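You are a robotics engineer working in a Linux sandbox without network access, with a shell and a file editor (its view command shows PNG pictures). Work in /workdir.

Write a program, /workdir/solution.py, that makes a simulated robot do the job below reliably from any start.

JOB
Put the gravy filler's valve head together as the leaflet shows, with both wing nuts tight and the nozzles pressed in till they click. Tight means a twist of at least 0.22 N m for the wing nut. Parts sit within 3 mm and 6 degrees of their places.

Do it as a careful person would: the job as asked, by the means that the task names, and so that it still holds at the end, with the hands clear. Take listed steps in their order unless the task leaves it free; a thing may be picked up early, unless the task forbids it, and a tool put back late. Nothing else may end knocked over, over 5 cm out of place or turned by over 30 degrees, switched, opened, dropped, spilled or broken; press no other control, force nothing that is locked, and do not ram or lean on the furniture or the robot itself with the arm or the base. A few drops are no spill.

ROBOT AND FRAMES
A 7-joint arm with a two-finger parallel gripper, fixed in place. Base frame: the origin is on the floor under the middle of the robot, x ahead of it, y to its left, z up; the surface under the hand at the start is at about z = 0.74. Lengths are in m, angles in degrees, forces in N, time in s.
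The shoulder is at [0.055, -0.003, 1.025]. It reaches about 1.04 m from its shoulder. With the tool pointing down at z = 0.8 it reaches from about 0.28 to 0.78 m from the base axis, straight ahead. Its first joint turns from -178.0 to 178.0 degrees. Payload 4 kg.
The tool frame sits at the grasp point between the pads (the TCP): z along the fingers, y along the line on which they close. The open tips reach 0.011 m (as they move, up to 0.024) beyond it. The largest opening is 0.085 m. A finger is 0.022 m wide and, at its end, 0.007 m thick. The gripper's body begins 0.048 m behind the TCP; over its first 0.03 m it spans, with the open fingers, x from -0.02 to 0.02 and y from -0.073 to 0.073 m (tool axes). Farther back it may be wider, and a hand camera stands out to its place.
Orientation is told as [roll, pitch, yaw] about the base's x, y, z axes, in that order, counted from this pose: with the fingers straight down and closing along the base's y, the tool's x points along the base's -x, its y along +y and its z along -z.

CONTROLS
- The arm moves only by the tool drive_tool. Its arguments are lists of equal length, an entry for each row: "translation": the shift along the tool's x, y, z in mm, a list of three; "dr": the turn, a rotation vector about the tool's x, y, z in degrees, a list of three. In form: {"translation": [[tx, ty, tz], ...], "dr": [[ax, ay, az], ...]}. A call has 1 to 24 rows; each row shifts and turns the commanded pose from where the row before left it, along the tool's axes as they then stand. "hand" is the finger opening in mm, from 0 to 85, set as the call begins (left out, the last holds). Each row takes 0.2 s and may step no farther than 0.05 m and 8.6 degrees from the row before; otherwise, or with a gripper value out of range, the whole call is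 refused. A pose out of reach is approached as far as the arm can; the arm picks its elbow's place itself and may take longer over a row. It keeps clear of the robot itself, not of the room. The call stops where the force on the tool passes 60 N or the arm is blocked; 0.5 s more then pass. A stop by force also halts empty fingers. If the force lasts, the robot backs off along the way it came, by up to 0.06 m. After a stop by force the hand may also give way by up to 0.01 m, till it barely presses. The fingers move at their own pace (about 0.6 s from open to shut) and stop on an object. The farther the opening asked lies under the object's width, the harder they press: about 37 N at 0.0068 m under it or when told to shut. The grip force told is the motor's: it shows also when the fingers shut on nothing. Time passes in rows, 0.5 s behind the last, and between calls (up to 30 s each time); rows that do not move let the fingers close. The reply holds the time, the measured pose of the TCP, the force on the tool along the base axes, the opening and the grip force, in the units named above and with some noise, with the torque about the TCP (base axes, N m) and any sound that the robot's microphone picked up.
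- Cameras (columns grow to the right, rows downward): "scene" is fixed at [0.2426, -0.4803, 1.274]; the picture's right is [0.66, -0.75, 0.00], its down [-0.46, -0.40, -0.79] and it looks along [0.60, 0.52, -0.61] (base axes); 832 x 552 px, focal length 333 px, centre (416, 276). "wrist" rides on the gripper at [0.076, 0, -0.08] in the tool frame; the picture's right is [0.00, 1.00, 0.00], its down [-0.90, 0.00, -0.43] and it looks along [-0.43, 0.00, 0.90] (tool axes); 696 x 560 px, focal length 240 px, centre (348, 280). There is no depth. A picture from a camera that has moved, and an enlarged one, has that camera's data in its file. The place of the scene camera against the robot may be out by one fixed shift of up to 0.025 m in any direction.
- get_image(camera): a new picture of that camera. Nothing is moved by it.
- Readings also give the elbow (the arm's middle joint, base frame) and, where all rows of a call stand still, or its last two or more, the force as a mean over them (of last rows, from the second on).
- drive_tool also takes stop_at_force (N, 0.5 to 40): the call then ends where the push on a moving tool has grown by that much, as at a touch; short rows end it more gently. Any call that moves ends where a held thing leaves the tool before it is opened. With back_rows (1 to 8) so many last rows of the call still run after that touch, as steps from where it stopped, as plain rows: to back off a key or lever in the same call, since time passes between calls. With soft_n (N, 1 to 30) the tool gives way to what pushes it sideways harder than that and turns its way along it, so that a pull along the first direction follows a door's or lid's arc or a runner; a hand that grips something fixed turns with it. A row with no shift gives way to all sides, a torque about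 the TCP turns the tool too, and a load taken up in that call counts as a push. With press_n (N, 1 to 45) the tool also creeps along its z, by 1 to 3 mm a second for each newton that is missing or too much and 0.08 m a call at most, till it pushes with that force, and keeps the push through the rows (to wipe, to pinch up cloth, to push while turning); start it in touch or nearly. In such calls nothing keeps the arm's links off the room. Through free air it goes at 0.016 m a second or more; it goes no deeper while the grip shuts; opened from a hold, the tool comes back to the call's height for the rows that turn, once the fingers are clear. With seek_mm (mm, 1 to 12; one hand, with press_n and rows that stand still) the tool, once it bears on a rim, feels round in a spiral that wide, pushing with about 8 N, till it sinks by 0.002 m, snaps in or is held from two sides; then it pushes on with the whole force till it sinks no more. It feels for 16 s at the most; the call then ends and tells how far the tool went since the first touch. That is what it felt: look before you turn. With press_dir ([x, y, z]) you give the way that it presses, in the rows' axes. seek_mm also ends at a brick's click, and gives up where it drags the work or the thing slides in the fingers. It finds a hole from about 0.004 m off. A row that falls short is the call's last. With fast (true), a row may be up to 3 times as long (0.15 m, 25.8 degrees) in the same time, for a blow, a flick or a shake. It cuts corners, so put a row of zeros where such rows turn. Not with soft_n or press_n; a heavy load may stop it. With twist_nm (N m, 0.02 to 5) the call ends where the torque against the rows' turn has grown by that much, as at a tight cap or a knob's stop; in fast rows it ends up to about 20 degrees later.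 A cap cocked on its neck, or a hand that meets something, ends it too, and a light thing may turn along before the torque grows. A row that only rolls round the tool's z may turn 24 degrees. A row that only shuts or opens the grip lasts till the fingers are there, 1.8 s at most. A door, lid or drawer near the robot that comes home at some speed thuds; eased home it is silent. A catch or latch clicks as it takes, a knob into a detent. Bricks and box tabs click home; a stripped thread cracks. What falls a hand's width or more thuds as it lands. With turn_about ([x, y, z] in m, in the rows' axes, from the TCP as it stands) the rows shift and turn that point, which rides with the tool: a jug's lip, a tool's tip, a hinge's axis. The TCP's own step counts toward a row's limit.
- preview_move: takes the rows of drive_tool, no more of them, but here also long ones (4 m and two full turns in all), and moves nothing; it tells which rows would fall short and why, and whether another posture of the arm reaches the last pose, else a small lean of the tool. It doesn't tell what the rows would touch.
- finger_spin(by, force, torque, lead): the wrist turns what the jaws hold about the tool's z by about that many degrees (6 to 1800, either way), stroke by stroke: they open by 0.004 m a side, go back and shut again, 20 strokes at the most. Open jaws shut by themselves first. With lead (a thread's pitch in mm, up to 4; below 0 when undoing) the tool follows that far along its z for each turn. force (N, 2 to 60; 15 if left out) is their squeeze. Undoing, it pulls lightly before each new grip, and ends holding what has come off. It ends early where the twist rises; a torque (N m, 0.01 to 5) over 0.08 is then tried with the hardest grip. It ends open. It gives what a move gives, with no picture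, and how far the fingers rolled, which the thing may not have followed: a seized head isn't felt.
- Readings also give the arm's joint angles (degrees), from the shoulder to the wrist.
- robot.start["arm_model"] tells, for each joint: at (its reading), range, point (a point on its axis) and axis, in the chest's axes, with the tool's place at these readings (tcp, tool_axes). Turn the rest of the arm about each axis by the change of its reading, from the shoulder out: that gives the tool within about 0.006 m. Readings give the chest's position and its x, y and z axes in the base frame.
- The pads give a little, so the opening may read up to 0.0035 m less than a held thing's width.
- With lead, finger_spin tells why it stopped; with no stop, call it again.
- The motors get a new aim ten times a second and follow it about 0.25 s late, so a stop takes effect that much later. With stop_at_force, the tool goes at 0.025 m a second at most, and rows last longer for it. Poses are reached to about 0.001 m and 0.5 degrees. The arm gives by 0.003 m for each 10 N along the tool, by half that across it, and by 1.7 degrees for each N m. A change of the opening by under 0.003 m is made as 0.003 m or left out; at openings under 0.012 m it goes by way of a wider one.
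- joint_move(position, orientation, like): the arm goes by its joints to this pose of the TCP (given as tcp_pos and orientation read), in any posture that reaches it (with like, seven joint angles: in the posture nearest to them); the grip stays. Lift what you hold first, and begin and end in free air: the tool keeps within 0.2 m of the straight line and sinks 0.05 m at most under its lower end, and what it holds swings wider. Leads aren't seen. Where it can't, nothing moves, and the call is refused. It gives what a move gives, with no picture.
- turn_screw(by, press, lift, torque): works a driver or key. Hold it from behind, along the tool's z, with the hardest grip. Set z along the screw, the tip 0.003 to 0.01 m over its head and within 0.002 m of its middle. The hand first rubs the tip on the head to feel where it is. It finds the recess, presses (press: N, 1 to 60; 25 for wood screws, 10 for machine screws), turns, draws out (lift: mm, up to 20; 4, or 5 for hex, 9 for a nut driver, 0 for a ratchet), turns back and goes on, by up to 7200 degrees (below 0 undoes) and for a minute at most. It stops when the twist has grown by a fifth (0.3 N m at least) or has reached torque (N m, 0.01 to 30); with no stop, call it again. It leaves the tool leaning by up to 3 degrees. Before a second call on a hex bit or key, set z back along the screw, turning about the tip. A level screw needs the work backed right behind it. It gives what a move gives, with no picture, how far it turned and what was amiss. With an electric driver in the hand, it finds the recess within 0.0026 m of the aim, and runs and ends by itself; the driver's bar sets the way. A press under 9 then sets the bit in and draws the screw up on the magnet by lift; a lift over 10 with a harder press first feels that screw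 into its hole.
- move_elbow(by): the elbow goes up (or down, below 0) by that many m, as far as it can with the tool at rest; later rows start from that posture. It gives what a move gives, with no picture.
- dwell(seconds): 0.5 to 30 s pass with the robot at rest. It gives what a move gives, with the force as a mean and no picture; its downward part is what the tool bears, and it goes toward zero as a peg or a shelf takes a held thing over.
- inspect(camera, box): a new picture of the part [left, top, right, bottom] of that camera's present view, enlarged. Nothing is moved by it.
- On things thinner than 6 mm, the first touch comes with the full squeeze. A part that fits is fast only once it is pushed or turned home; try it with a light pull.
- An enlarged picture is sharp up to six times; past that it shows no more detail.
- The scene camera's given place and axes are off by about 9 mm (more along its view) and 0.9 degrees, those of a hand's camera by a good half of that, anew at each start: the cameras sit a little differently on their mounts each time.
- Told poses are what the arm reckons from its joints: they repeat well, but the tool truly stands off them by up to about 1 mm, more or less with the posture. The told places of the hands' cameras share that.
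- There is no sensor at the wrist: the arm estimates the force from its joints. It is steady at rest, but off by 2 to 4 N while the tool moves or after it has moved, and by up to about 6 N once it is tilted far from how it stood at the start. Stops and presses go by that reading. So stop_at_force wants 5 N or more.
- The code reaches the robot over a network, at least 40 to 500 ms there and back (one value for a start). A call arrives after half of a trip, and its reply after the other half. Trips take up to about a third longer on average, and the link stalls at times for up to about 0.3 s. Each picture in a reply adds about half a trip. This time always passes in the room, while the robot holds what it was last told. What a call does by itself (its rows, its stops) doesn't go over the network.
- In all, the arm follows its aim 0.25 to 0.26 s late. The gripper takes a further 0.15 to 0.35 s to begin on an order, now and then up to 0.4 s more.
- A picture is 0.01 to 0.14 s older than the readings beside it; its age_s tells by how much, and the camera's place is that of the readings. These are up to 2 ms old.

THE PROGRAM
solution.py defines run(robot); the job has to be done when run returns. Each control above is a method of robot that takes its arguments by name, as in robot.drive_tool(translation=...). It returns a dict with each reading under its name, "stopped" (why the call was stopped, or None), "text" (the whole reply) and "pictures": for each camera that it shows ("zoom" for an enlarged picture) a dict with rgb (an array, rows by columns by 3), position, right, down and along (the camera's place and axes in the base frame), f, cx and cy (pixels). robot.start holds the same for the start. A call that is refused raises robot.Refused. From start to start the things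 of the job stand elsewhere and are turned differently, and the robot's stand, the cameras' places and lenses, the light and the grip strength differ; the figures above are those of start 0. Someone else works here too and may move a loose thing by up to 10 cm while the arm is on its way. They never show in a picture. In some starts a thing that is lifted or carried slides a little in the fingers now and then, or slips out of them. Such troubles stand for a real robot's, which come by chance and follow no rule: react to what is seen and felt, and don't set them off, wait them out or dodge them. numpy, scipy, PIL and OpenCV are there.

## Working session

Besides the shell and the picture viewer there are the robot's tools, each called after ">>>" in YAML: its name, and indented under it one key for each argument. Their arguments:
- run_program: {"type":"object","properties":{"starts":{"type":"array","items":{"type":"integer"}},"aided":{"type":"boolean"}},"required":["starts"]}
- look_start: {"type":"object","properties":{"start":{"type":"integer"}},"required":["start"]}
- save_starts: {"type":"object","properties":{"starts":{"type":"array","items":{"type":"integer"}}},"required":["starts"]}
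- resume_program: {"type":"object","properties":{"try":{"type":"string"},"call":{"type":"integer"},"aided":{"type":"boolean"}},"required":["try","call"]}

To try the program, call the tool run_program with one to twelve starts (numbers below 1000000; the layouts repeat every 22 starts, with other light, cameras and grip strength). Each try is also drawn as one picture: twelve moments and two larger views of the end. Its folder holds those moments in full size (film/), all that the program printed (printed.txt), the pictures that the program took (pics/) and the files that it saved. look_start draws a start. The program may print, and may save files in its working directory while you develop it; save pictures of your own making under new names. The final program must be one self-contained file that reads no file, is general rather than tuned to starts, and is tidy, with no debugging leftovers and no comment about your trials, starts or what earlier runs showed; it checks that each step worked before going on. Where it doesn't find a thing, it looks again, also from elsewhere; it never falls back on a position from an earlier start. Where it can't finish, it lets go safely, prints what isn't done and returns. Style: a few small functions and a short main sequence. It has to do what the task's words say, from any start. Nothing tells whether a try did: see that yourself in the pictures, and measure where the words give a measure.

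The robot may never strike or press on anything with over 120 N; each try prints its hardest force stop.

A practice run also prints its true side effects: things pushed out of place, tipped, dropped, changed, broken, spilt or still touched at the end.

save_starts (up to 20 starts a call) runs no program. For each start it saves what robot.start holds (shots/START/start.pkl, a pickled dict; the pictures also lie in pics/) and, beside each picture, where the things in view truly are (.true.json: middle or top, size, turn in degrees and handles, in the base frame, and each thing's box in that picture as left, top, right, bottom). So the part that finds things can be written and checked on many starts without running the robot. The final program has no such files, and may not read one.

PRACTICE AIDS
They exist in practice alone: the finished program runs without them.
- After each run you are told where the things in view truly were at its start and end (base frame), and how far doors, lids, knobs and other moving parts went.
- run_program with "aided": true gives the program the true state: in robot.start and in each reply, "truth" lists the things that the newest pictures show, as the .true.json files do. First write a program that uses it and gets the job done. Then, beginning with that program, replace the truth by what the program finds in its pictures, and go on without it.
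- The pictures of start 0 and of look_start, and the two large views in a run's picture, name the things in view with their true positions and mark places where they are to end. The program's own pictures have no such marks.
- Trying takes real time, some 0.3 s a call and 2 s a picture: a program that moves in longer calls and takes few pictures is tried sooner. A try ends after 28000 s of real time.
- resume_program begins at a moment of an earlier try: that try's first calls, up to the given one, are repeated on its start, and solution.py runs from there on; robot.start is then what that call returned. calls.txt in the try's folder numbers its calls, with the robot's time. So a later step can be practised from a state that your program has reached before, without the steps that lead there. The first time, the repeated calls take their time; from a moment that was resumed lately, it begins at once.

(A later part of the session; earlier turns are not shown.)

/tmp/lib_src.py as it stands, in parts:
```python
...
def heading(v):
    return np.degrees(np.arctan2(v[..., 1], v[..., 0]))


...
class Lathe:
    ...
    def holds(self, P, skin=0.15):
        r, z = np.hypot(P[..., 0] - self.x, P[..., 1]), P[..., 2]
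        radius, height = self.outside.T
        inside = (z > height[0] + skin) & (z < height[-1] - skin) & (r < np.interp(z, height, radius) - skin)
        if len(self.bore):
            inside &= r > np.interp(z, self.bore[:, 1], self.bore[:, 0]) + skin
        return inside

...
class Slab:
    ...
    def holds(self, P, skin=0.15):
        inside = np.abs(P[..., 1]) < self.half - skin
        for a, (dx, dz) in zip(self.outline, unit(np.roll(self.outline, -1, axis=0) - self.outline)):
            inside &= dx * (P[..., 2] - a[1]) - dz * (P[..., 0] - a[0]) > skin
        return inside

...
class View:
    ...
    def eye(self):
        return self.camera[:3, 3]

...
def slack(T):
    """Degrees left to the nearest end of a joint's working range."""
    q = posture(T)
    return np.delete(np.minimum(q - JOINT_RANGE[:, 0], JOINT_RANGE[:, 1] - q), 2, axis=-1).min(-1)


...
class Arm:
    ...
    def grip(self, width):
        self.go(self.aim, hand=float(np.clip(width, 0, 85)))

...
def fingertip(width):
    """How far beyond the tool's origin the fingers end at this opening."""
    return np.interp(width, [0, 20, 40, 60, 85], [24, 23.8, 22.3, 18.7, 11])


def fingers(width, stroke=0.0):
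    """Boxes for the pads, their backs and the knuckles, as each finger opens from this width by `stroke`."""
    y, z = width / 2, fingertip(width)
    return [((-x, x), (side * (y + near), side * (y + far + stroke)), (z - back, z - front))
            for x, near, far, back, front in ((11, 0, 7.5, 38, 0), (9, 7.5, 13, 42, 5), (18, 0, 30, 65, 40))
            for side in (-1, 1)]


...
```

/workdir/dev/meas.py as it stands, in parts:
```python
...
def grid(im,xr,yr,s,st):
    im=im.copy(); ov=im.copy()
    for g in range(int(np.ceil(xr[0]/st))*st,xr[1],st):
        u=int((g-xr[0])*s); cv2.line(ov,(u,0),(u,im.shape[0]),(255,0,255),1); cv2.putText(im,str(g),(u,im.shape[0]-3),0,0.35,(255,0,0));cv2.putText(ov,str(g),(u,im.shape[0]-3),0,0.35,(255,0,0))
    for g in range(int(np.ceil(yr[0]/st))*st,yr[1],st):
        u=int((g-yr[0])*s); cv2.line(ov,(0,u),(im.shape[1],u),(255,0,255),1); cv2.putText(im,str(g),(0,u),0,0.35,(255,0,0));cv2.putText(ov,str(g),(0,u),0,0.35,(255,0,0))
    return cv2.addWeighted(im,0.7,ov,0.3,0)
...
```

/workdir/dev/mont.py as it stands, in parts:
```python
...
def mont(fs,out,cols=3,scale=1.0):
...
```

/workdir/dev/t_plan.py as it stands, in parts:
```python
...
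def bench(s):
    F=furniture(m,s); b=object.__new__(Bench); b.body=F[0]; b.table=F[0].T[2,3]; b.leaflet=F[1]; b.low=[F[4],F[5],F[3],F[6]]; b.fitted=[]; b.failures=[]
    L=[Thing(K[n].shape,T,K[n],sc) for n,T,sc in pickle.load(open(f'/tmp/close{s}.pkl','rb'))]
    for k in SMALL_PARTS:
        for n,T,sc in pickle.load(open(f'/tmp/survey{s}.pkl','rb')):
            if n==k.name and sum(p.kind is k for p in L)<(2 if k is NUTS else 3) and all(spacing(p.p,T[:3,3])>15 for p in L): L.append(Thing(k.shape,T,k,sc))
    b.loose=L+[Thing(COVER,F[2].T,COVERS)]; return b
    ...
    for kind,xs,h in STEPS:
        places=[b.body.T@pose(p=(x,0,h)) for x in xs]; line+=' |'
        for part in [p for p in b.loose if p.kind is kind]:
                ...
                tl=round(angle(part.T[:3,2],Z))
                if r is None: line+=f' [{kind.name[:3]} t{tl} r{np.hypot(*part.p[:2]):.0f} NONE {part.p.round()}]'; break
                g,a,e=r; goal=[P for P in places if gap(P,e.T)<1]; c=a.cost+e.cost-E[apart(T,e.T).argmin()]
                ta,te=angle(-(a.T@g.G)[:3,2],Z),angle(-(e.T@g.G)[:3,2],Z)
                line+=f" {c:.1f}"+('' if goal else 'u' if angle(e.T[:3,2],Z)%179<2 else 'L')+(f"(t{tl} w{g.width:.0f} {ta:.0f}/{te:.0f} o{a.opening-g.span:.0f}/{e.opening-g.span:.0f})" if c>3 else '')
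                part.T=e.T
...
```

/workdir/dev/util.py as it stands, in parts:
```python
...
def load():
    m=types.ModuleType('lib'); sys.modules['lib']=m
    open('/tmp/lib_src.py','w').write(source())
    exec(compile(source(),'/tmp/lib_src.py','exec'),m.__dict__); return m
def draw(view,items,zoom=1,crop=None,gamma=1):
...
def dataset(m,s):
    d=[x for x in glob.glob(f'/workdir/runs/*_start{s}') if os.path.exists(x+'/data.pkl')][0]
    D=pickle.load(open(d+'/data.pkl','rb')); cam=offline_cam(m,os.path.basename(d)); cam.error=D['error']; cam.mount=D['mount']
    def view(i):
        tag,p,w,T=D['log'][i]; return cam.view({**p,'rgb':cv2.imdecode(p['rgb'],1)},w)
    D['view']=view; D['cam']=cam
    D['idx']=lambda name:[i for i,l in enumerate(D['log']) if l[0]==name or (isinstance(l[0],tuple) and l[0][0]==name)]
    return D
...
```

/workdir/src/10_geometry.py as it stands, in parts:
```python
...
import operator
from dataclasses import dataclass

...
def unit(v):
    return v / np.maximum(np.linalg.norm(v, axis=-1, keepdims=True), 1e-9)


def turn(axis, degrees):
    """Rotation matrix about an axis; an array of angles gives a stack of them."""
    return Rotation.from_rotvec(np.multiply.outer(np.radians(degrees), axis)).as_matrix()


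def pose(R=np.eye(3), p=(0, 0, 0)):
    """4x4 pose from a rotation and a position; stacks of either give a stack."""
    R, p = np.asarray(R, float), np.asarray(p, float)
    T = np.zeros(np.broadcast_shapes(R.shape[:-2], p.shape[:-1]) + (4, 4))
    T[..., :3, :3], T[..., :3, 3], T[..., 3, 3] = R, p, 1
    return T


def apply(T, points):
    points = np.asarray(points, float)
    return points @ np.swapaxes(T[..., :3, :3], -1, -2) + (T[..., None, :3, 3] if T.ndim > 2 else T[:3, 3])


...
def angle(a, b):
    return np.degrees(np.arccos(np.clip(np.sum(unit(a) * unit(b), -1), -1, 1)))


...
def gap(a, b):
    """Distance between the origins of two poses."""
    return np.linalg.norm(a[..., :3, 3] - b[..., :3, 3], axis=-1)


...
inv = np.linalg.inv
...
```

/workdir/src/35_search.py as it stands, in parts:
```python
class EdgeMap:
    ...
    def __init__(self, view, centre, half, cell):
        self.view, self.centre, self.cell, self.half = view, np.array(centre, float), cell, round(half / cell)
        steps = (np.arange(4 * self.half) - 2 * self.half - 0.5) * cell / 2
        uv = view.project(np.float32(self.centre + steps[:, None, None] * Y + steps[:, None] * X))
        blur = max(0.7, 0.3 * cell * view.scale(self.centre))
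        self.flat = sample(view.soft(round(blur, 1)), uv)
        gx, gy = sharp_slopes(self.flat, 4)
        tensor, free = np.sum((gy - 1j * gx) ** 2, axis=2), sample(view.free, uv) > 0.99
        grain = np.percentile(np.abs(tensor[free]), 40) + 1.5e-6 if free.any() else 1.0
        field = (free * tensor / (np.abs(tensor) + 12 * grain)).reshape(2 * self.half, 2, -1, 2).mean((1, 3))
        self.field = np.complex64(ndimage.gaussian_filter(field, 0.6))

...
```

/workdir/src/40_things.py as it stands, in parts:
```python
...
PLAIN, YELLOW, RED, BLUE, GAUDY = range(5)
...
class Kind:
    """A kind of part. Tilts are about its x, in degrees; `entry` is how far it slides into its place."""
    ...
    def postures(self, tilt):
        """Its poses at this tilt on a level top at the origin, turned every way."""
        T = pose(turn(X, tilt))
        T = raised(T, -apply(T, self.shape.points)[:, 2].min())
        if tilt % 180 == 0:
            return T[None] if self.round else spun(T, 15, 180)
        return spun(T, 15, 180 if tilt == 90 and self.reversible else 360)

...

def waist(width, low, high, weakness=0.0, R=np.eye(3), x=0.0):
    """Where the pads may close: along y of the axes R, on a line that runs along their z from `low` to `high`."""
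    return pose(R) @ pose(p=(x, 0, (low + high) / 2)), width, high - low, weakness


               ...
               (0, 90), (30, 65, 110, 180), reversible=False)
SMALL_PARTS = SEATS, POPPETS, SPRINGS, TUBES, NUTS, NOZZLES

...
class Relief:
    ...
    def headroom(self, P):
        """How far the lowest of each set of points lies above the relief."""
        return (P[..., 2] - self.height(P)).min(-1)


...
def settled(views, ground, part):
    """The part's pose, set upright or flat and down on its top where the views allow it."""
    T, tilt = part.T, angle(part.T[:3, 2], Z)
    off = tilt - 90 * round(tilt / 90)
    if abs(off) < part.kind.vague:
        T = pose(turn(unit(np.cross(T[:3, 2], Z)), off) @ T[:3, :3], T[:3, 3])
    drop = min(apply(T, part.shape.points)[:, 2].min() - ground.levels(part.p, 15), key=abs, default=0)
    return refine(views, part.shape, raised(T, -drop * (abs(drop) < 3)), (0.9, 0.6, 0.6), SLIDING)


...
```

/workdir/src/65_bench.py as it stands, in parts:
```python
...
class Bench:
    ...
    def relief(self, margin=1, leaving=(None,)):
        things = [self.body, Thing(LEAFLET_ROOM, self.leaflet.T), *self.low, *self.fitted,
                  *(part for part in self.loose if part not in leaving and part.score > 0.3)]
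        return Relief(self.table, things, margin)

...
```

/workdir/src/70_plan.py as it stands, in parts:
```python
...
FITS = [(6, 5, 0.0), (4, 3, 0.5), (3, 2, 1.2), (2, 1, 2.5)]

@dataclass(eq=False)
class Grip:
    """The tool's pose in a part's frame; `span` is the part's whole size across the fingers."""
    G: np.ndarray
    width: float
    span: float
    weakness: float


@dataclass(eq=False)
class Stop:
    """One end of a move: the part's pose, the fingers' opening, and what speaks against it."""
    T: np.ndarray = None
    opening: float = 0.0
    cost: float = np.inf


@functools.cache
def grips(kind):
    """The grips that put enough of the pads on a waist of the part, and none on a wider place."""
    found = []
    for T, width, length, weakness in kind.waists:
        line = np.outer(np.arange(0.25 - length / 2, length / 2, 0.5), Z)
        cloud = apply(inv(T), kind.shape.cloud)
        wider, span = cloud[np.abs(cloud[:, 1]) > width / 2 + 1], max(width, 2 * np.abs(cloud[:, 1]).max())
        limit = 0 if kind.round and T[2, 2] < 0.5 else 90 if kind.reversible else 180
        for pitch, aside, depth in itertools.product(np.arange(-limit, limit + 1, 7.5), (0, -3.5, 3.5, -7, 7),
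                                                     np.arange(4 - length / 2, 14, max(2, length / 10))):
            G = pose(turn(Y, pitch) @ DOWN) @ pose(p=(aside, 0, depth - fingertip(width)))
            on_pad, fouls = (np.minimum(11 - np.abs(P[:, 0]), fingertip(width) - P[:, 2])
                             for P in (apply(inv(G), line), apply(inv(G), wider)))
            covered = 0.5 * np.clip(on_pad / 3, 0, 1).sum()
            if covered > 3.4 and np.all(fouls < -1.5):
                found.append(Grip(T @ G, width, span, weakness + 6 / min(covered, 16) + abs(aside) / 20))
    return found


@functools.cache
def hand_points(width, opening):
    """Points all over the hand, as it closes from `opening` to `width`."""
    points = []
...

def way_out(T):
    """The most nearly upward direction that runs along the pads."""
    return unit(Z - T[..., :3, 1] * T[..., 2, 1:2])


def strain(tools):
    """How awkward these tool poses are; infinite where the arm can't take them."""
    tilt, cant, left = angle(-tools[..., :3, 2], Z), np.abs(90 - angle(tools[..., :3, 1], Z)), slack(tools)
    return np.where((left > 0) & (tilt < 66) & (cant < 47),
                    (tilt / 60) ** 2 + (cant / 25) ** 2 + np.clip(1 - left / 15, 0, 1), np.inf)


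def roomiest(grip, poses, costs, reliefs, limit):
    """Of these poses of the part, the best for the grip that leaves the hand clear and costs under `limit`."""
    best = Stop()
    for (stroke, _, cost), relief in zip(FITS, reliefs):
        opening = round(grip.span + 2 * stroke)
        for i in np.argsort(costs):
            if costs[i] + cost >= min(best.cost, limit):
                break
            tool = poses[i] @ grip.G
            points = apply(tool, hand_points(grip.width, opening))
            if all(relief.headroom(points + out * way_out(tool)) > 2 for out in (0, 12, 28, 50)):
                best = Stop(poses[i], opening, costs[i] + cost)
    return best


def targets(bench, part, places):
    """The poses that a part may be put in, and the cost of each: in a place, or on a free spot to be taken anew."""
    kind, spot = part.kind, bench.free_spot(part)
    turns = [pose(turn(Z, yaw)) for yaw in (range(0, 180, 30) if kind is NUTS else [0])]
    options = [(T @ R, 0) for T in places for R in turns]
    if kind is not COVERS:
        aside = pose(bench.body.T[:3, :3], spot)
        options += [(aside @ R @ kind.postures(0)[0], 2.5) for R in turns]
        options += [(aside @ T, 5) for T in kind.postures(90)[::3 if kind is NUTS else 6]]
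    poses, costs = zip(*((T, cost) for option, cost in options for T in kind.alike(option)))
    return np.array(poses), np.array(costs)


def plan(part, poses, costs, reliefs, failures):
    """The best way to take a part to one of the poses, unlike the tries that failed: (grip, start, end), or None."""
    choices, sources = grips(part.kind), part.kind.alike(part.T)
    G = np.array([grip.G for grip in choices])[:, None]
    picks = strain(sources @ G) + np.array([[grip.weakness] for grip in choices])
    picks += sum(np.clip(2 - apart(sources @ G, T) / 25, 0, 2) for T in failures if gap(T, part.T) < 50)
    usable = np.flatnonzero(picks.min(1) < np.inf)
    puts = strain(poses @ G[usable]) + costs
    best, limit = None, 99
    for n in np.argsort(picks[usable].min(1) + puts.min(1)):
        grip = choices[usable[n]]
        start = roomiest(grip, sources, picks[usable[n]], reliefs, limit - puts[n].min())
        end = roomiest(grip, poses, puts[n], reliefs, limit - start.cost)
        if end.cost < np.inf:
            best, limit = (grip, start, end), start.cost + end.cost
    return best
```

```bash
cd /workdir && cat /tmp/bash_jobs.1000/c45b5c5cb5b3/stdout; export OMP_NUM_THREADS=1; time (python3 dev/t_plan.py x 0 1 2 3 4 5 6 7 8 9 10 > /tmp/a.txt & python3 dev/t_plan.py x 11 12 13 14 15 16 17 18 19 20 21 > /tmp/b.txt; wait); cat /tmp/a.txt /tmp/b.txt
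```

```text
0
0 24s [ 0.   0.  -0.1  0. ] [0.3 0.3 0.4 0.1] 
1 23s [ 0.7  0.1 -0.5  0. ] [0.6 0.7 0.4 0. ] 
2 29s [-0.2  1.2 -0.7  0. ] [1.  0.6 1.5 0. ]  | wing 0.54 [ 2.4  2.1 -4.5] t90/90 | sigh 0.59 [-0.3  1.5 -3.4] t90/90 | popp 0.54 [-0.4  1.9 -2.8] t0/0 | popp 0.40 [-2.7  2.2  0.2] t0/0
3 28s [ 0.1 -0.4  0.1  0. ] [0.4 0.3 0.4 0. ] 
4 33s [-0.1  0.1  0.2  0. ] [0.3 0.3 0.9 0. ]  | spri 0.42 [-0.4  0.6 -3. ] t90/90
5 29s [-0.4 -0.9  0.4  0. ] [0.4 0.3 0.4 0. ] 
6 27s [-0.4 -0.6  0.3  0. ] [0.3 0.4 0.4 0. ] 
7 32s [-0.2  1.4  0.2  0.2] [0.8 0.4 0.4 0.8]  | wing 0.64 [1.5 1.8 0.8] t0/0
8 29s [-0.8 -0.1  0.2  0. ] [0.4 0.3 0.4 0.1] 
9 32s [ 0.8 -0.2  0.4  0. ] [0.4 0.3 0.4 0. ] 
10 28s [-1.1  0.6  0.2  0.2] [0.5 0.5 0.4 0.7] 
11 23s [ 0.6 -0.6  0.1  0. ] [0.4 0.3 0.5 0.2] 
12 27s [-0.   0.3  0.1  0. ] [0.3 0.3 0.4 0. ] 
13 29s [ 0.6 -0.2  0.3  0. ] [0.3 0.3 0.4 0.1] 
14 29s [0.3 0.  0.1 0. ] [0.3 0.3 0.3 0. ] 
15 34s [ 0.1 -0.   0.3  0. ] [0.2 0.3 0.4 0. ] 
16 35s [-0.5  0.1  0.5  0. ] [0.3 0.3 0.4 0. ] 
17 28s [ 0.2 -0.2  0.2  0. ] [0.2 0.4 0.4 0. ] 
18 30s [-0.  -0.5  0.5  0. ] [0.2 0.4 0.4 0. ] 
19 31s [-0.2 -0.  -0.2  0. ] [0.4 0.6 1.2 0.2]  | spri 0.44 [ 1.  -2.  -4.5] t90/90
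20 31s [-0.3  1.2  1.1  0. ] [0.5 0.4 0.4 0.1] 
21 26s [-0.2  0.2 -0.1  0.2] [0.4 0.4 0.4 0.7] 
[984, 933, 965, 624, 3292, 1880, 4827]
[984, 933, 965, 624, 3292, 1880, 4827]Traceback (most recent call last):
  File "/workdir/dev/t_plan.py", line 20, in <module>
    T,E=targets(b,part,places); r=plan(part,T,E,[b.relief(mg,[part]) for _,mg,_ in FITS],[])
                                  ~~~~^^^^^^^^^^^^^^^^^^^^^^^^^^^^^^^^^^^^^^^^^^^^^^^^^^^^^^
  File "/tmp/lib_src.py", line 1115, in plan
    picks = strain(sources @ G) + np.array([[grip.weakness] for grip in choices])
            ~~~~~~^^^^^^^^^^^^^
  File "/tmp/lib_src.py", line 1078, in strain
    tilt, cant, left = angle(-tools[..., :3, 2], Z), np.abs(90 - angle(tools[..., :3, 1], Z)), slack(tools)
                                                                                               ~~~~~^^^^^^^
  File "/tmp/lib_src.py", line 679, in slack
    q = posture(T)
  File "/tmp/lib_src.py", line 664, in posture
    M = np.swapaxes(turn(Z, swing) @ turn(Y, lean + bend), -1, -2) @ R
                    ~~~~^^^^^^^^^^
  File "/tmp/lib_src.py", line 23, in turn
    return Rotation.from_rotvec(np.multiply.outer(np.radians(degrees), axis)).as_matrix()
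           ~~~~~~~~~~~~~~~~~~~~^^^^^^^^^^^^^^^^^^^^^^^^^^^^^^^^^^^^^^^^^^^^^^
  File "scipy/spatial/transform/_rotation.pyx", line 1280, in scipy.spatial.transform._rotation.Rotation.from_rotvec
ValueError: Expected `rot_vec` to have shape (3,) or (N, 3), got (984, 48, 3)
Traceback (most recent call last):
  File "/workdir/dev/t_plan.py", line 20, in <module>
    T,E=targets(b,part,places); r=plan(part,T,E,[b.relief(mg,[part]) for _,mg,_ in FITS],[])
                                  ~~~~^^^^^^^^^^^^^^^^^^^^^^^^^^^^^^^^^^^^^^^^^^^^^^^^^^^^^^
  File "/tmp/lib_src.py", line 1115, in plan
    picks = strain(sources @ G) + np.array([[grip.weakness] for grip in choices])
            ~~~~~~^^^^^^^^^^^^^
  File "/tmp/lib_src.py", line 1078, in strain
    tilt, cant, left = angle(-tools[..., :3, 2], Z), np.abs(90 - angle(tools[..., :3, 1], Z)), slack(tools)
                                                                                               ~~~~~^^^^^^^
  File "/tmp/lib_src.py", line 679, in slack
    q = posture(T)
  File "/tmp/lib_src.py", line 664, in posture
    M = np.swapaxes(turn(Z, swing) @ turn(Y, lean + bend), -1, -2) @ R
                    ~~~~^^^^^^^^^^
  File "/tmp/lib_src.py", line 23, in turn
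    return Rotation.from_rotvec(np.multiply.outer(np.radians(degrees), axis)).as_matrix()
           ~~~~~~~~~~~~~~~~~~~~^^^^^^^^^^^^^^^^^^^^^^^^^^^^^^^^^^^^^^^^^^^^^^
  File "scipy/spatial/transform/_rotation.pyx", line 1280, in scipy.spatial.transform._rotation.Rotation.from_rotvec
ValueError: Expected `rot_vec` to have shape (3,) or (N, 3), got (984, 48, 3)

real	0m2.665s
user	0m3.696s
sys	0m0.211s
```

```bash
cd /workdir && python3 - <<'EOF'
p='src/10_geometry.py'; s=open(p).read()
s=s.replace('''    return Rotation.from_rotvec(np.multiply.outer(np.radians(degrees), axis)).as_matrix()
''','''    K, t = np.cross(np.eye(3), axis), np.radians(degrees)[..., None, None]
    return np.eye(3) + np.sin(t) * K + (1 - np.cos(t)) * (K @ K)
''')
open(p,'w').write(s)
p='src/40_things.py'; s=open(p).read()
s=s.replace("-drop * (abs(drop) < 3)","-drop * (-7 < drop < 3)")
open(p,'w').write(s)
p='src/70_plan.py'; s=open(p).read()
s=s.replace('''    tilt, cant, left = angle(-tools[..., :3, 2], Z), np.abs(90 - angle(tools[..., :3, 1], Z)), slack(tools)
    return np.where((left > 0) & (tilt < 66) & (cant < 47),
                    (tilt / 60) ** 2 + (cant / 25) ** 2 + np.clip(1 - left / 15, 0, 1), np.inf)
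''','''    tilt, cant = np.degrees([np.arccos(np.clip(-tools[..., 2, 2], -1, 1)), np.arcsin(np.clip(tools[..., 2, 1], -1, 1))])
    left, down = np.zeros(tilt.shape), (tilt < 66) & (np.abs(cant) < 47)
    left[down] = slack(tools[down])
    return np.where(left > 0, (tilt / 60) ** 2 + (cant / 25) ** 2 + np.clip(1 - left / 15, 0, 1), np.inf)
''')
s=s.replace("limit = 0 if kind.round and T[2, 2] < 0.5 else 90 if kind.reversible else 180","limit = 0 if kind.round and T[2, 2] < 0.5 else 90 if kind.reversible else 120 if kind.leans else 45")
open(p,'w').write(s)
EOF
python3 -c "
import sys; sys.path.insert(0,'dev')
from util import *
m=load(); print(np.allclose(m.turn(m.unit(np.array([1,2,3.])),33),m.Rotation.from_rotvec(np.radians(33)*m.unit(np.array([1,2,3.]))).as_matrix()), m.turn(m.Z,np.zeros((2,4))).shape)"
export OMP_NUM_THREADS=1; time (python3 dev/t_plan.py x 0 1 2 3 4 5 6 7 8 9 10 > /tmp/a.txt & python3 dev/t_plan.py x 11 12 13 14 15 16 17 18 19 20 21 > /tmp/b.txt; wait); cat /tmp/a.txt /tmp/b.txt
```

```text
True (2, 4, 3, 3)
[984, 933, 965, 624, 2190, 1239, 1347]
0 31s  | 2.4 0.9 0.9 | 1.1 1.1 1.8 | 0.8 1.0 0.8 | 0.4 0.4 0.4 | 0.7 | 1.1L 2.2 2.2 | 2.1L 0.4L 0.4L 0.5L 2.6 1.9L 0.4L 0.4L
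1 26s  | 0.9 2.1 1.1 | 1.3 1.1 1.1 | 0.8 0.8 1.1 | 0.4 0.4 5.5(t90 w40 33/60 o6/6) | 0.9 | 2.0 2.4 | 2.6 3.1L(t90 w44 15/0 o8/12) 3.3(t90 w25 30/60 o12/12) 3.3u(t90 w25 30/60 o12/12) 0.7
2 23s  | 0.9 0.9 0.9 | 1.1 1.3 1.8 | 0.8 0.8 0.8 | 0.4 0.4 2.1 | 0.9 | [win t90 r849 NONE [ 806. -267.  745.]] [win t90 r640 NONE [617. 171. 750.]] | 3.1(t90 w25 30/60 o8/12) 2.6 0.8L 2.8
3 21s  | 0.9 0.9 0.9 | 1.1 2.0 1.1 | 0.8 0.9 0.8 | 0.4 1.5 0.4 | 0.7 | 0.8L 2.2 2.9L 0.8L 0.8L | 2.6 2.6 0.4L 0.4L 0.4L
4 30s  | 0.9 0.9L 2.3u 0.9 1.5 | 1.1 2.2 1.1 | 0.8 0.6L 2.7 0.9 | 0.4 1.6 0.4 | 0.7 | [win t90 r840 NONE [ 755. -368.  750.]] 3.0 | 0.6L 0.4L 0.4L 2.6 3.0(t90 w25 45/45 o12/12)
5 23s  | 0.9 0.9 1.1 | 1.1 1.1 1.1 | 0.8 0.8 0.8 | 0.9 1.9 0.4 | 0.7 | 3.0 [win t90 r595 NONE [ 488. -341.  750.]] | 4.0(t90 w25 60/30 o8/12) 0.4L 0.4L 0.4L 0.5L 0.4L 0.4L
6 30s  | 2.0L 2.2u 0.9 0.9 0.9 | 1.1 1.3 1.1 | 0.8 0.8 1.1 | 0.4 0.4 0.4 | 0.9 | [win t90 r540 NONE [ 487. -232.  750.]] 0.8L 2.2 | 2.6 2.6 2.1L 3.0(t90 w25 45/45 o12/12)
7 28s  | 3.8L(t90 w22 15/0 o6/12) 2.7u 0.9 1.1 0.9 | 2.0 1.1 2.0 | 1.0 0.8 0.9 | 0.4 0.4 2.8 | 0.7 | [win t71 r579 NONE [ 506. -283.  753.]] 1.1 | 2.6 3.2(t90 w25 45/45 o12/12) 0.4L 0.4L 0.4L
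8 23s  | 0.9 2.0u 0.9 2.5u 0.9 | 1.3 1.1 1.1 | 0.8 0.8 0.8 | 0.4 0.4 0.4 | 0.9 | 3.2(t90 w42 30/60 o12/12) [win t73 r835 NONE [ 648. -527.  753.]] | [noz t90 r944 NONE [ 826. -456.  753.]] 0.4L 2.6 2.6
9 26s  | 0.9 2.6u 0.9 1.8u 0.9 | 1.1 2.4 2.2 | 0.8 0.8 1.3 | 1.5 0.7 1.2L 4.5(t90 w40 47/45 o12/6) | 0.9 | 2.4 3.7L(t90 w42 8/8 o4/12) 2.2 | 2.6 [noz t90 r967 NONE [ 909. -330.  753.]] 0.4L 0.4L 0.4L
10 22s  | 0.9 0.9 0.9 | 2.9u 1.1 1.9 1.1 | 0.8 0.8 1.3 | 0.5 2.1 3.3(t90 w40 33/60 o12/12) | 0.7 | 3.0 [win t90 r639 NONE [ 587. -252.  768.]] | 0.7L 0.4L 0.4L 0.4L 2.6 2.7
[984, 933, 965, 624, 2190, 1239, 1347]
11 25s  | 1.5 2.1 1.5 | 1.1 1.1 1.1 | 0.9 0.8 0.8 | 1.5 0.4 0.4 | 0.7 | 0.8L 2.2 5.5(t90 w42 30/60 o4/12) | 0.5L 0.4L 0.4L 0.4L 2.6 0.4L 2.9
12 29s  | 0.9 0.4L 1.8u 0.9 0.9 | 1.8 1.4 1.3 | 0.8 0.9 1.2 | 1.5 0.4 0.4 | 0.9 | [win t0 r770 NONE [-112. -762.  753.]] [win t90 r771 NONE [ -47. -769.  750.]] | 3.1(t90 w25 30/60 o12/12) 0.4L 2.6 0.9L 0.4L 0.4L
13 19s  | 1.1 0.9 0.9 | 1.1 3.8(t62 w10 26/60 o12/12) 1.1 | 0.8 1.4 0.8 | 0.4 0.4 0.4 | 0.9 | 2.2 [win t90 r856 NONE [ 772. -369.  750.]] | 2.6 2.6 3.7(t90 w25 60/30 o12/12)
14 23s  | 0.9 2.7u 0.9 0.9 | 1.3 1.4 1.1 | 0.8 0.4L 2.3 0.8 | 1.5 0.4 2.2 | [cov t19 r626 NONE [625.  34. 753.]] | [win t90 r485 NONE [ 380. -301.  750.]] [win t90 r682 NONE [ 557. -393.  750.]] | 1.7 0.7L 1.7 3.4L(t90 w44 30/0 o12/12) 1.7
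15 21s  | 1.5 0.9 0.9 | 1.1 1.1 1.3 | 0.8 0.8 0.8 | 0.9 0.5 1.5 | 0.7 | [win t90 r606 NONE [ 497. -346.  750.]] 2.9 | 3.6(t90 w25 30/60 o12/12) 2.6 3.0(t90 w25 45/45 o12/12)
16 22s  | 0.9 1.1 0.9 | 1.1 1.1 1.1 | 0.8 0.9 0.8 | 0.4 0.4 0.4 | 0.7 | [win t90 r709 NONE [ 588. -397.  768.]] [win t90 r645 NONE [ 584. -274.  750.]] | 0.4L 0.4L 0.4L 2.7 2.6
17 26s  | 2.8 3.0u 0.9 0.9 | 1.1 [pop t62 r595 NONE [547. 235. 753.]] 2.2 | 0.4 1.3 1.0 | 0.4 0.4 0.4 | 0.9 | [win t90 r543 NONE [ 497. -217.  750.]] 3.5(t90 w42 30/60 o12/12) | 2.3L 3.2(t90 w25 30/60 o12/12) [noz t90 r859 NONE [ 841. -178.  753.]] 3.6(t90 w25 30/60 o8/12)
18 22s  | 0.9 0.9 0.9 | 1.1 1.4 1.1 | 0.8 1.0 0.8 | 0.4 1.5 1.9L 1.9 | 0.9 | 3.0(t90 w42 30/60 o8/12) 2.4 | 3.5(t90 w25 30/60 o12/12) 0.4L 2.8 0.5L 3.7(t90 w25 45/45 o12/12)
19 26s  | 1.1 1.7u 0.9 0.9 | 1.1 1.4 1.1 | 0.8 0.6L 2.3 0.8 | 0.4 0.4 3.5(t90 w40 33/60 o12/8) | 0.9 | 3.3(t64 w42 15/60 o12/12) [win t90 r591 NONE [ 559. -190.  768.]] | 0.5L 3.2(t90 w25 30/60 o12/12) 4.8(t90 w25 45/45 o6/12) 3.1(t90 w25 30/60 o8/12)
20 23s  | 0.9 1.0 0.9 | 1.8 1.1 1.1 | 0.8 0.8 0.9 | 2.0 0.7 0.4 | 1.0 | [win t90 r626 NONE [ 612. -132.  751.]] [win t90 r674 NONE [ 660. -139.  751.]] | 3.5(t90 w25 60/30 o12/12) 0.4L 2.6 0.4L 0.4L 0.4L
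21 19s  | 2.7u 0.9 2.1 0.9 | 1.1 1.1 1.1 | 1.1 0.9 0.8 | 0.4 0.4 0.4 | 0.9 | [win t90 r761 NONE [ 656. -385.  750.]] 0.8 | [noz t90 r876 NONE [ 836. -263.  753.]] 2.6 0.7
real	4m44.500s
user	8m30.515s
sys	0m1.996s
```

```bash
cd /workdir && cat > /tmp/t.py <<'EOF'
import sys; sys.path.insert(0,'/workdir/dev')
from t_plan import *
ims=[]
for s in range(22):
    b=bench(s); line=''
    for p in b.loose:
        if p.kind is NUTS:
            roll=90-angle(p.T[:3,0],Z); tl=angle(p.T[:3,2],Z); line+=f' | t{tl:.0f} roll{roll:.0f} z{p.p[2]-b.table:.1f} r{np.hypot(*p.p[:2]):.0f} wing-az {(heading(p.T[:3,0])-heading(p.p))%180:.0f} s{p.score:.2f}'
            if plan(p,*targets(b,p,[]),[b.relief(mg,[p]) for _,mg,_ in FITS],[]) is None:
                D=dataset(m,s); i=min(D['idx']('close'),key=lambda i:np.linalg.norm(D['log'][i][0][2]-p.p)); line+=' NONE'
                ims.append(draw(D['view'](i),[(NUT,p.T,(0,255,0),f'{s} r{roll:.0f}')],1,(p.p,50,250)))
    print(s,line)
mont(ims,'pics/m1.png',7,1)
EOF
OMP_NUM_THREADS=1 python3 /tmp/t.py
```

```text
0  | t90 roll-2 z9.5 r820 wing-az 119 s0.74 | t0 roll-0 z12.5 r642 wing-az 11 s0.74
1  | t90 roll-1 z27.5 r652 wing-az 22 s0.61 | t90 roll-2 z9.5 r494 wing-az 45 s0.71
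2  | t90 roll-6 z4.3 r849 wing-az 115 s0.54 NONE | t90 roll-1 z9.5 r640 wing-az 16 s0.69 NONE
3  | t90 roll-3 z27.5 r688 wing-az 31 s0.71 | t90 roll-2 z9.5 r484 wing-az 146 s0.69
4  | t90 roll17 z9.5 r840 wing-az 56 s0.64 NONE | t90 roll0 z9.4 r576 wing-az 24 s0.67
5  | t90 roll3 z27.5 r775 wing-az 161 s0.64 | t90 roll-2 z9.5 r595 wing-az 98 s0.70
6  | t90 roll2 z9.5 r540 wing-az 26 s0.70 NONE | t90 roll1 z9.5 r652 wing-az 18 s0.64
7  | t71 roll-24 z13.0 r579 wing-az 166 s0.56 NONE | t0 roll-0 z12.5 r760 wing-az 149 s0.64
8  | t90 roll-1 z9.5 r761 wing-az 97 s0.65 | t73 roll7 z12.8 r835 wing-az 11 s0.41 NONE
9  | t90 roll1 z27.5 r623 wing-az 22 s0.71 | t90 roll1 z9.5 r690 wing-az 40 s0.69 NONE
10  | t67 roll18 z13.6 r597 wing-az 79 s0.44 | t90 roll17 z27.5 r639 wing-az 113 s0.72 NONE
11  | t90 roll1 z27.5 r554 wing-az 76 s0.67 | t90 roll3 z9.5 r714 wing-az 166 s0.68
12  | t0 roll0 z12.5 r770 wing-az 145 s0.70 NONE | t90 roll2 z9.5 r771 wing-az 161 s0.70 NONE
13  | t90 roll-0 z9.5 r542 wing-az 150 s0.73 | t90 roll-16 z9.5 r856 wing-az 123 s0.68 NONE
14  | t90 roll-18 z9.5 r485 wing-az 152 s0.74 NONE | t90 roll2 z9.5 r682 wing-az 161 s0.65 NONE
15  | t90 roll6 z9.5 r606 wing-az 179 s0.69 NONE | t90 roll2 z27.5 r803 wing-az 101 s0.70
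16  | t90 roll17 z27.5 r709 wing-az 137 s0.69 NONE | t90 roll-11 z9.5 r645 wing-az 31 s0.61 NONE
17  | t90 roll17 z9.5 r543 wing-az 105 s0.79 NONE | t90 roll3 z27.5 r611 wing-az 108 s0.67
18  | t90 roll3 z9.5 r673 wing-az 171 s0.70 | t90 roll-1 z27.5 r662 wing-az 14 s0.69
19  | t64 roll-15 z14.0 r614 wing-az 60 s0.50 | t90 roll-17 z27.5 r591 wing-az 62 s0.74 NONE
20  | t90 roll1 z9.5 r626 wing-az 141 s0.72 NONE | t90 roll-18 z9.5 r674 wing-az 175 s0.69 NONE
21  | t90 roll0 z9.5 r761 wing-az 89 s0.67 NONE | t0 roll0 z12.5 r493 wing-az 96 s0.69
```

View /workdir/pics/m1.png

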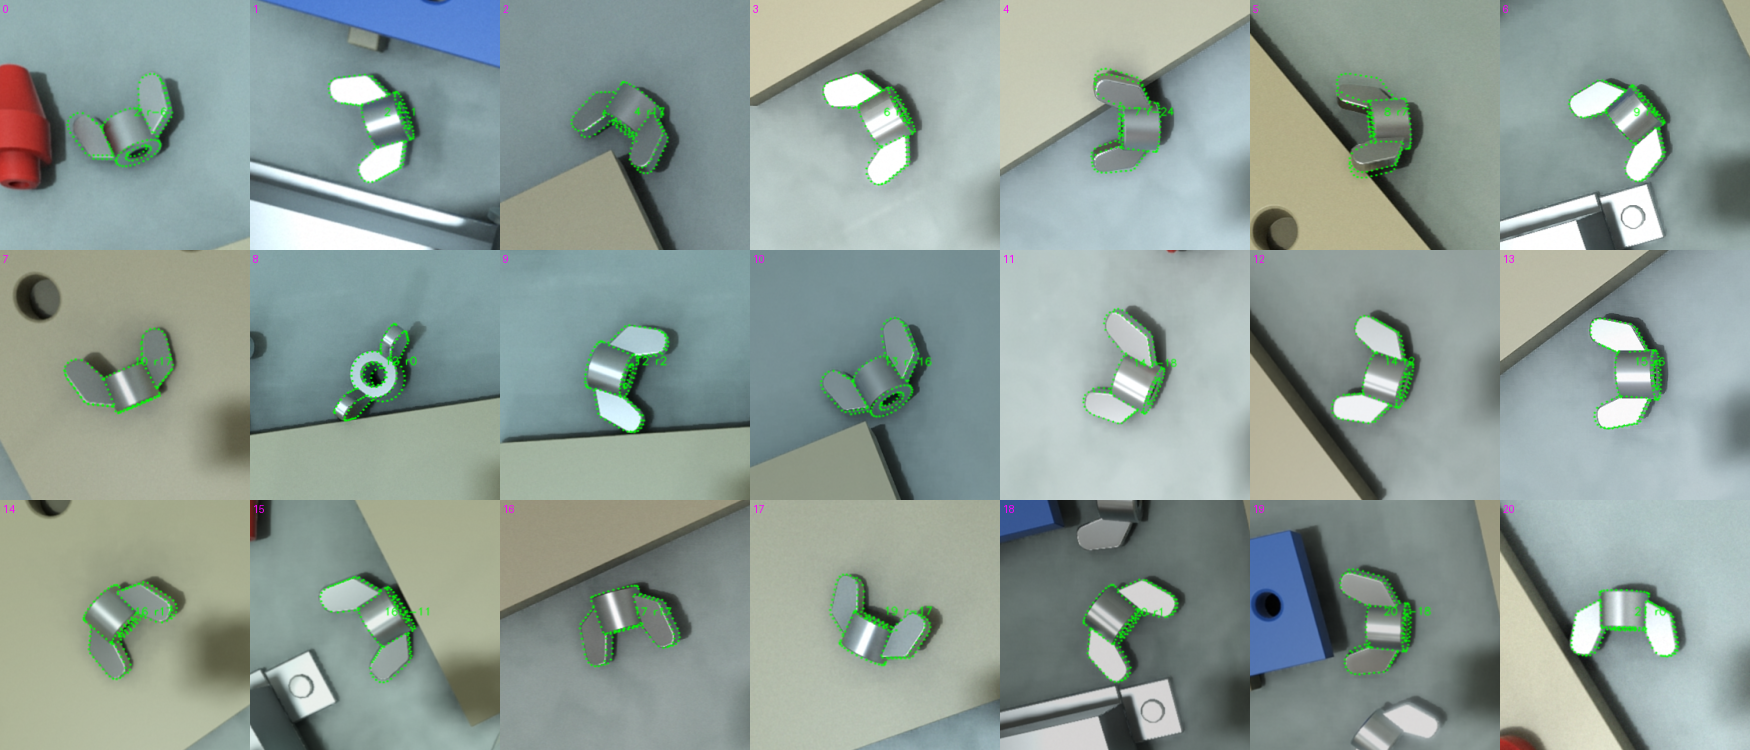

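```bash
cd /workdir && python3 - <<'EOF'
p='src/40_things.py'; s=open(p).read()
a=s.index('def waist('); b=s.index('SMALL_PARTS =')
s=s[:a]+'''@dataclass
class Waist:
    """Where the pads may close: along y of the axes R, on a line along their z. A rough one only serves to shift a part."""
    width: float
    length: float
    middle: tuple = (0, 0, 0)
    weakness: float = 0.0
    R: np.ndarray = None
    rough: bool = False


def ends(width, length):
    return Waist(width, length, weakness=1.5, R=turn(X, 90), rough=True)


SEATS = Kind("valve seat", SEAT, YELLOW, [Waist(30, 20), ends(22, 18)], 10, (0, 45, 90), (22, 68))
POPPETS = Kind("poppet", POPPET, PLAIN, [Waist(24, 8), Waist(10, 11, (0, 0, 11.5), 0.4), Waist(10, 11, (0, 0, -11.5), 0.4),
                                         ends(38, 6)], 14, (0, 62, 90), (30,), texture=(0, 0.45))
SPRINGS = Kind("spring", SPRING, PLAIN, [Waist(17.4, 24), ends(25, 14)], 14, (0, 90), (30, 60), texture=(0.75, 1), vague=8)
TUBES = Kind("sight tube", TUBE, PLAIN, [Waist(40, 48), ends(49, 36)], 12, (0, 90), (22, 45, 68), texture=(0, 0.2))
COVERS = Kind("cover", COVER, BLUE, [Waist(48, 12, (x, 0, 0), abs(x) / 30) for x in (0, -25, 25)], 25,
              round=False, reversible=False, vague=1.5)
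NUTS = Kind("wing nut", NUT, PLAIN, [Waist(42.3, 8, (0, 0, 7), R=turn(Z, 90)), Waist(18.7, 13, (0, 0, -5.5)),
                                     Waist(10.3, 7, (15.4, 0, 6.8), 0.5, turn(Y, 17) @ turn(Z, 90), True)],
            5, (0, 68, 90), (35, 115), round=False, reversible=False, vague=9)
NOZZLES = Kind("nozzle", NOZZLE, RED, [Waist(25, 14, (0, 0, -5)), Waist(16, 7.5, (0, 0, -16.7), 1), ends(44, 10)], 10,
               (0, 90), (30, 65, 110, 180), reversible=False)
'''+s[b:]
s=s.replace("    R: np.ndarray = None\n","    R: np.ndarray = field(default_factory=lambda: np.eye(3))\n")
open(p,'w').write(s)
p='src/10_geometry.py'; s=open(p).read(); s=s.replace("import dataclass","import dataclass, field"); open(p,'w').write(s)
p='src/35_search.py'; s=open(p).read(); s=s.replace("        field = (free","        edges = (free").replace("gaussian_filter(field,","gaussian_filter(edges,"); open(p,'w').write(s)

p='src/70_plan.py'; s=open(p).read()
a=s.index('@dataclass(eq=False)\nclass Grip'); b=s.index('def way_out')
s=s[:a]+'''@dataclass(eq=False)
class Grip:
    """The tool's pose in a part's frame."""
    G: np.ndarray
    kind: Kind
    waist: Waist
    weakness: float = 0.0


@dataclass(eq=False)
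class Stop:
    """One end of a move: the part's pose, the fingers' opening, and what speaks against it."""
    T: np.ndarray = None
    opening: float = 0.0
    cost: float = np.inf


@functools.cache
def grips(kind):
    """The grips that put enough of the pads on a waist of the part, and none on a wider place."""
    found = []
    for waist in kind.waists:
        T, tip, half = pose(waist.R, waist.middle), fingertip(waist.width), waist.length / 2
        line, cloud = np.outer(np.arange(0.25 - half, half, 0.5), Z), apply(inv(T), kind.shape.cloud)
        wider = cloud[np.abs(np.abs(cloud[:, 1]) - waist.width / 2 - 8) < 7]
        limit = 0 if kind.round and waist.rough else 90 if kind.reversible else 135 if kind.leans else 45
        for pitch, aside, depth in itertools.product(np.arange(-limit, limit + 1, 7.5), (0, -3.5, 3.5, -7, 7),
                                                     np.arange(4 - half, 14, max(1.5, half / 5))):
            G = pose(turn(Y, pitch) @ DOWN) @ pose(p=(aside, 0, depth - tip))
            on_pad, fouls = (np.minimum(11 - np.abs(P[:, 0]), tip - P[:, 2])
                             for P in (apply(inv(G), line), apply(inv(G), wider)))
            covered = 0.5 * np.clip(on_pad / 3, 0, 1).sum()
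            if covered > 3.4 and np.all(fouls < -1.5):
                found.append(Grip(T @ G, kind, waist, waist.weakness + 6 / min(covered, 16) + abs(aside) / 20))
    return found


def box_points(boxes, step):
    """Points all over some boxes."""
    grids = [np.stack(np.meshgrid(*(np.linspace(a, b, 2 + int(abs(b - a) / step)) for a, b in box)), -1) for box in boxes]
    return np.concatenate([grid[~ndimage.binary_erosion(np.ones(grid.shape[:3]))] for grid in grids])


@functools.cache
def hand_points(width, stroke):
    """Points all over the hand, as each finger opens from this width by `stroke`; and on the open pads alone."""
    boxes = fingers(width, stroke)
    return (np.concatenate([box_points(boxes[:4], 4), box_points(boxes[4:] + PALM + FITTINGS, 10)]),
            box_points(fingers(width + 2 * stroke)[:4], 3))


'''+s[b:]
a=s.index('def roomiest'); b=s.index('def targets')
s=s[:a]+'''def clear(grip, T, stroke, relief):
    """Whether the hand gets to and from a part at T without touching it or anything else."""
    tool, (hand, pads) = T @ grip.G, hand_points(grip.waist.width, stroke)
    out, hand = way_out(tool), apply(tool, hand)
    if any(relief.headroom(hand + far * out) < 2 for far in (0, 12, 28, 50)):
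        return False
    swept = apply(grip.G, pads) + np.arange(0, 30, 4)[:, None, None] * (out @ T[:3, :3])
    return not grip.kind.shape.holds(swept, -1).any()


def roomiest(grip, poses, costs, reliefs, limit=99):
    """Of these poses of the part, the best for the grip that leaves the hand clear and costs under `limit`."""
    best = Stop()
    for (stroke, _, cost), relief in zip(FITS, reliefs):
        for i in np.argsort(costs):
            if costs[i] + cost >= min(best.cost, limit):
                break
            if clear(grip, poses[i], stroke, relief):
                best = Stop(poses[i], grip.waist.width + 2 * stroke, costs[i] + cost)
    return best


'''+s[b:]
s=s.replace("options += [(aside @ T, 5) for T in kind.postures(90)[::3 if kind is NUTS else 6]]",
"options += [(aside @ pose(turn(Z, yaw)) @ kind.postures(90)[0], 5) for yaw in (-120, -90, -60, 60, 90, 120)]")
s=s.replace("aside = pose(bench.body.T[:3, :3], spot)","aside = pose(turn(Z, heading(spot) + 90), spot)")
s=s.replace("    puts = strain(poses @ G[usable]) + costs\n","    puts = strain(poses @ G[usable]) + costs\n    puts[np.outer([choices[i].waist.rough for i in usable], costs == 0)] = np.inf\n")
s=s.replace("    puts[np.outer([choices[i].waist.rough for i in usable], costs == 0)] = np.inf\n","    puts[np.ix_([choices[i].waist.rough for i in usable], costs == 0)] = np.inf\n")
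open(p,'w').write(s)
p='dev/t_plan.py'; s=open(p).read()
s=s.replace("w{g.width:.0f}","w{g.waist.width:.0f}").replace("g.span","g.waist.width")
s=s.replace("""                line+=f" {c:.1f}"+""","""                if not goal or c>3.4: line+=f" {kind.name[:3]} {c:.1f}"+""").replace("; line+=' |'","")
s=s.replace("""NONE {part.p.round()}]'; break""","""NONE {part.p.round()}]'; break\n                if n==2 and gap(r[2].T,np.array(places)).min()>1: line+=' LOOP'""")
open(p,'w').write(s)
EOF
export OMP_NUM_THREADS=1; time (python3 dev/t_plan.py x 0 1 2 3 4 5 6 7 8 9 10 > /tmp/a.txt & python3 dev/t_plan.py x 11 12 13 14 15 16 17 18 19 20 21 > /tmp/b.txt; wait); cat /tmp/a.txt /tmp/b.txt
```

```text
[989, 1379, 980, 624, 3468, 1834, 1896]
0 37s  win 1.0L noz 2.1L noz 0.5L noz 1.9L noz 2.3u
1 28s  sig 5.5(t90 w40 33/60 o6/6) noz 3.1L(t90 w44 15/0 o8/12) noz 3.3u(t90 w25 30/60 o12/12)
2 27s  [win t90 r849 NONE [ 806. -267.  745.]] [win t90 r640 NONE [617. 171. 750.]] noz 0.6L
3 25s  win 0.8L win 3.2L(t90 w42 23/23 o6/12) noz 0.4L noz 2.2u
4 34s  val 0.9L val 2.3u spr 0.6L [win t90 r840 NONE [ 755. -368.  750.]] noz 0.6L noz 2.3u
5 26s  win 3.0L(t90 w42 15/15 o8/12) noz 4.2(t90 w25 60/30 o8/12) noz 0.4L noz 0.4L LOOP noz 0.4L noz 0.5L
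6 37s  val 2.0L val 2.2u win 1.9L win 0.8L noz 2.3L noz 0.4L LOOP noz 2.2u
7 35s  val 3.6L(t90 w22 15/0 o6/12) val 2.2u [win t71 r579 NONE [ 506. -283.  753.]] noz 0.4L noz 2.3u
8 31s  val 2.0u val 2.5u [win t73 r835 NONE [ 648. -527.  753.]] [noz t90 r944 NONE [ 826. -456.  753.]] noz 0.4L
9 32s  val 2.6u val 1.8u sig 1.2L win 1.5L [noz t90 r967 NONE [ 909. -330.  753.]] noz 0.4L
10 32s  pop 2.9u win 2.3L noz 0.7L noz 3.4(t90 w25 30/60 o8/12) noz 0.4L noz 2.5u
[989, 1379, 980, 624, 3468, 1834, 1896]
11 30s  win 0.8L win 5.8(t90 w42 30/60 o4/12) noz 0.5L noz 0.4L noz 0.4L noz 2.3u
12 32s  val 0.4L val 1.8u [win t0 r770 NONE [-112. -762.  753.]] [win t90 r771 NONE [ -47. -769.  750.]] noz 0.4L noz 0.9L
13 23s  pop 3.8(t62 w10 26/60 o12/12) [win t90 r856 NONE [ 772. -369.  750.]] noz 3.9(t90 w25 60/30 o12/12)
14 29s  val 2.6u spr 0.4L [cov t19 r626 NONE [625.  34. 753.]] [win t90 r485 NONE [ 380. -301.  750.]] win 1.9L noz 0.7L noz 3.4L(t90 w44 30/0 o12/12)
15 26s  win 1.9L noz 3.4(t90 w25 30/60 o12/12) noz 1.7u
16 28s  win 2.4L win 2.1L noz 0.4L noz 2.1u
17 32s  val 3.0u [pop t62 r595 NONE [547. 235. 753.]] [win t90 r543 NONE [ 497. -217.  750.]] win 3.7(t90 w42 30/60 o12/12) noz 2.3L [noz t90 r859 NONE [ 841. -178.  753.]] noz 3.4(t90 w25 30/60 o8/12)
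18 27s  sig 1.9L noz 0.4L noz 0.7L noz 2.1u
19 33s  val 1.7u spr 0.6L sig 3.5(t90 w40 33/60 o12/8) win 2.3L noz 0.6L noz 4.0u(t90 w25 45/45 o6/12) noz 1.7u
20 31s  [win t90 r626 NONE [ 612. -132.  751.]] win 2.4L noz 3.4(t90 w25 30/60 o12/12) noz 0.4L noz 0.4L noz 2.3u
21 26s  val 2.7u win 2.7L [noz t90 r876 NONE [ 836. -263.  753.]]
real	5m46.798s
user	10m47.441s
sys	0m7.859s
```

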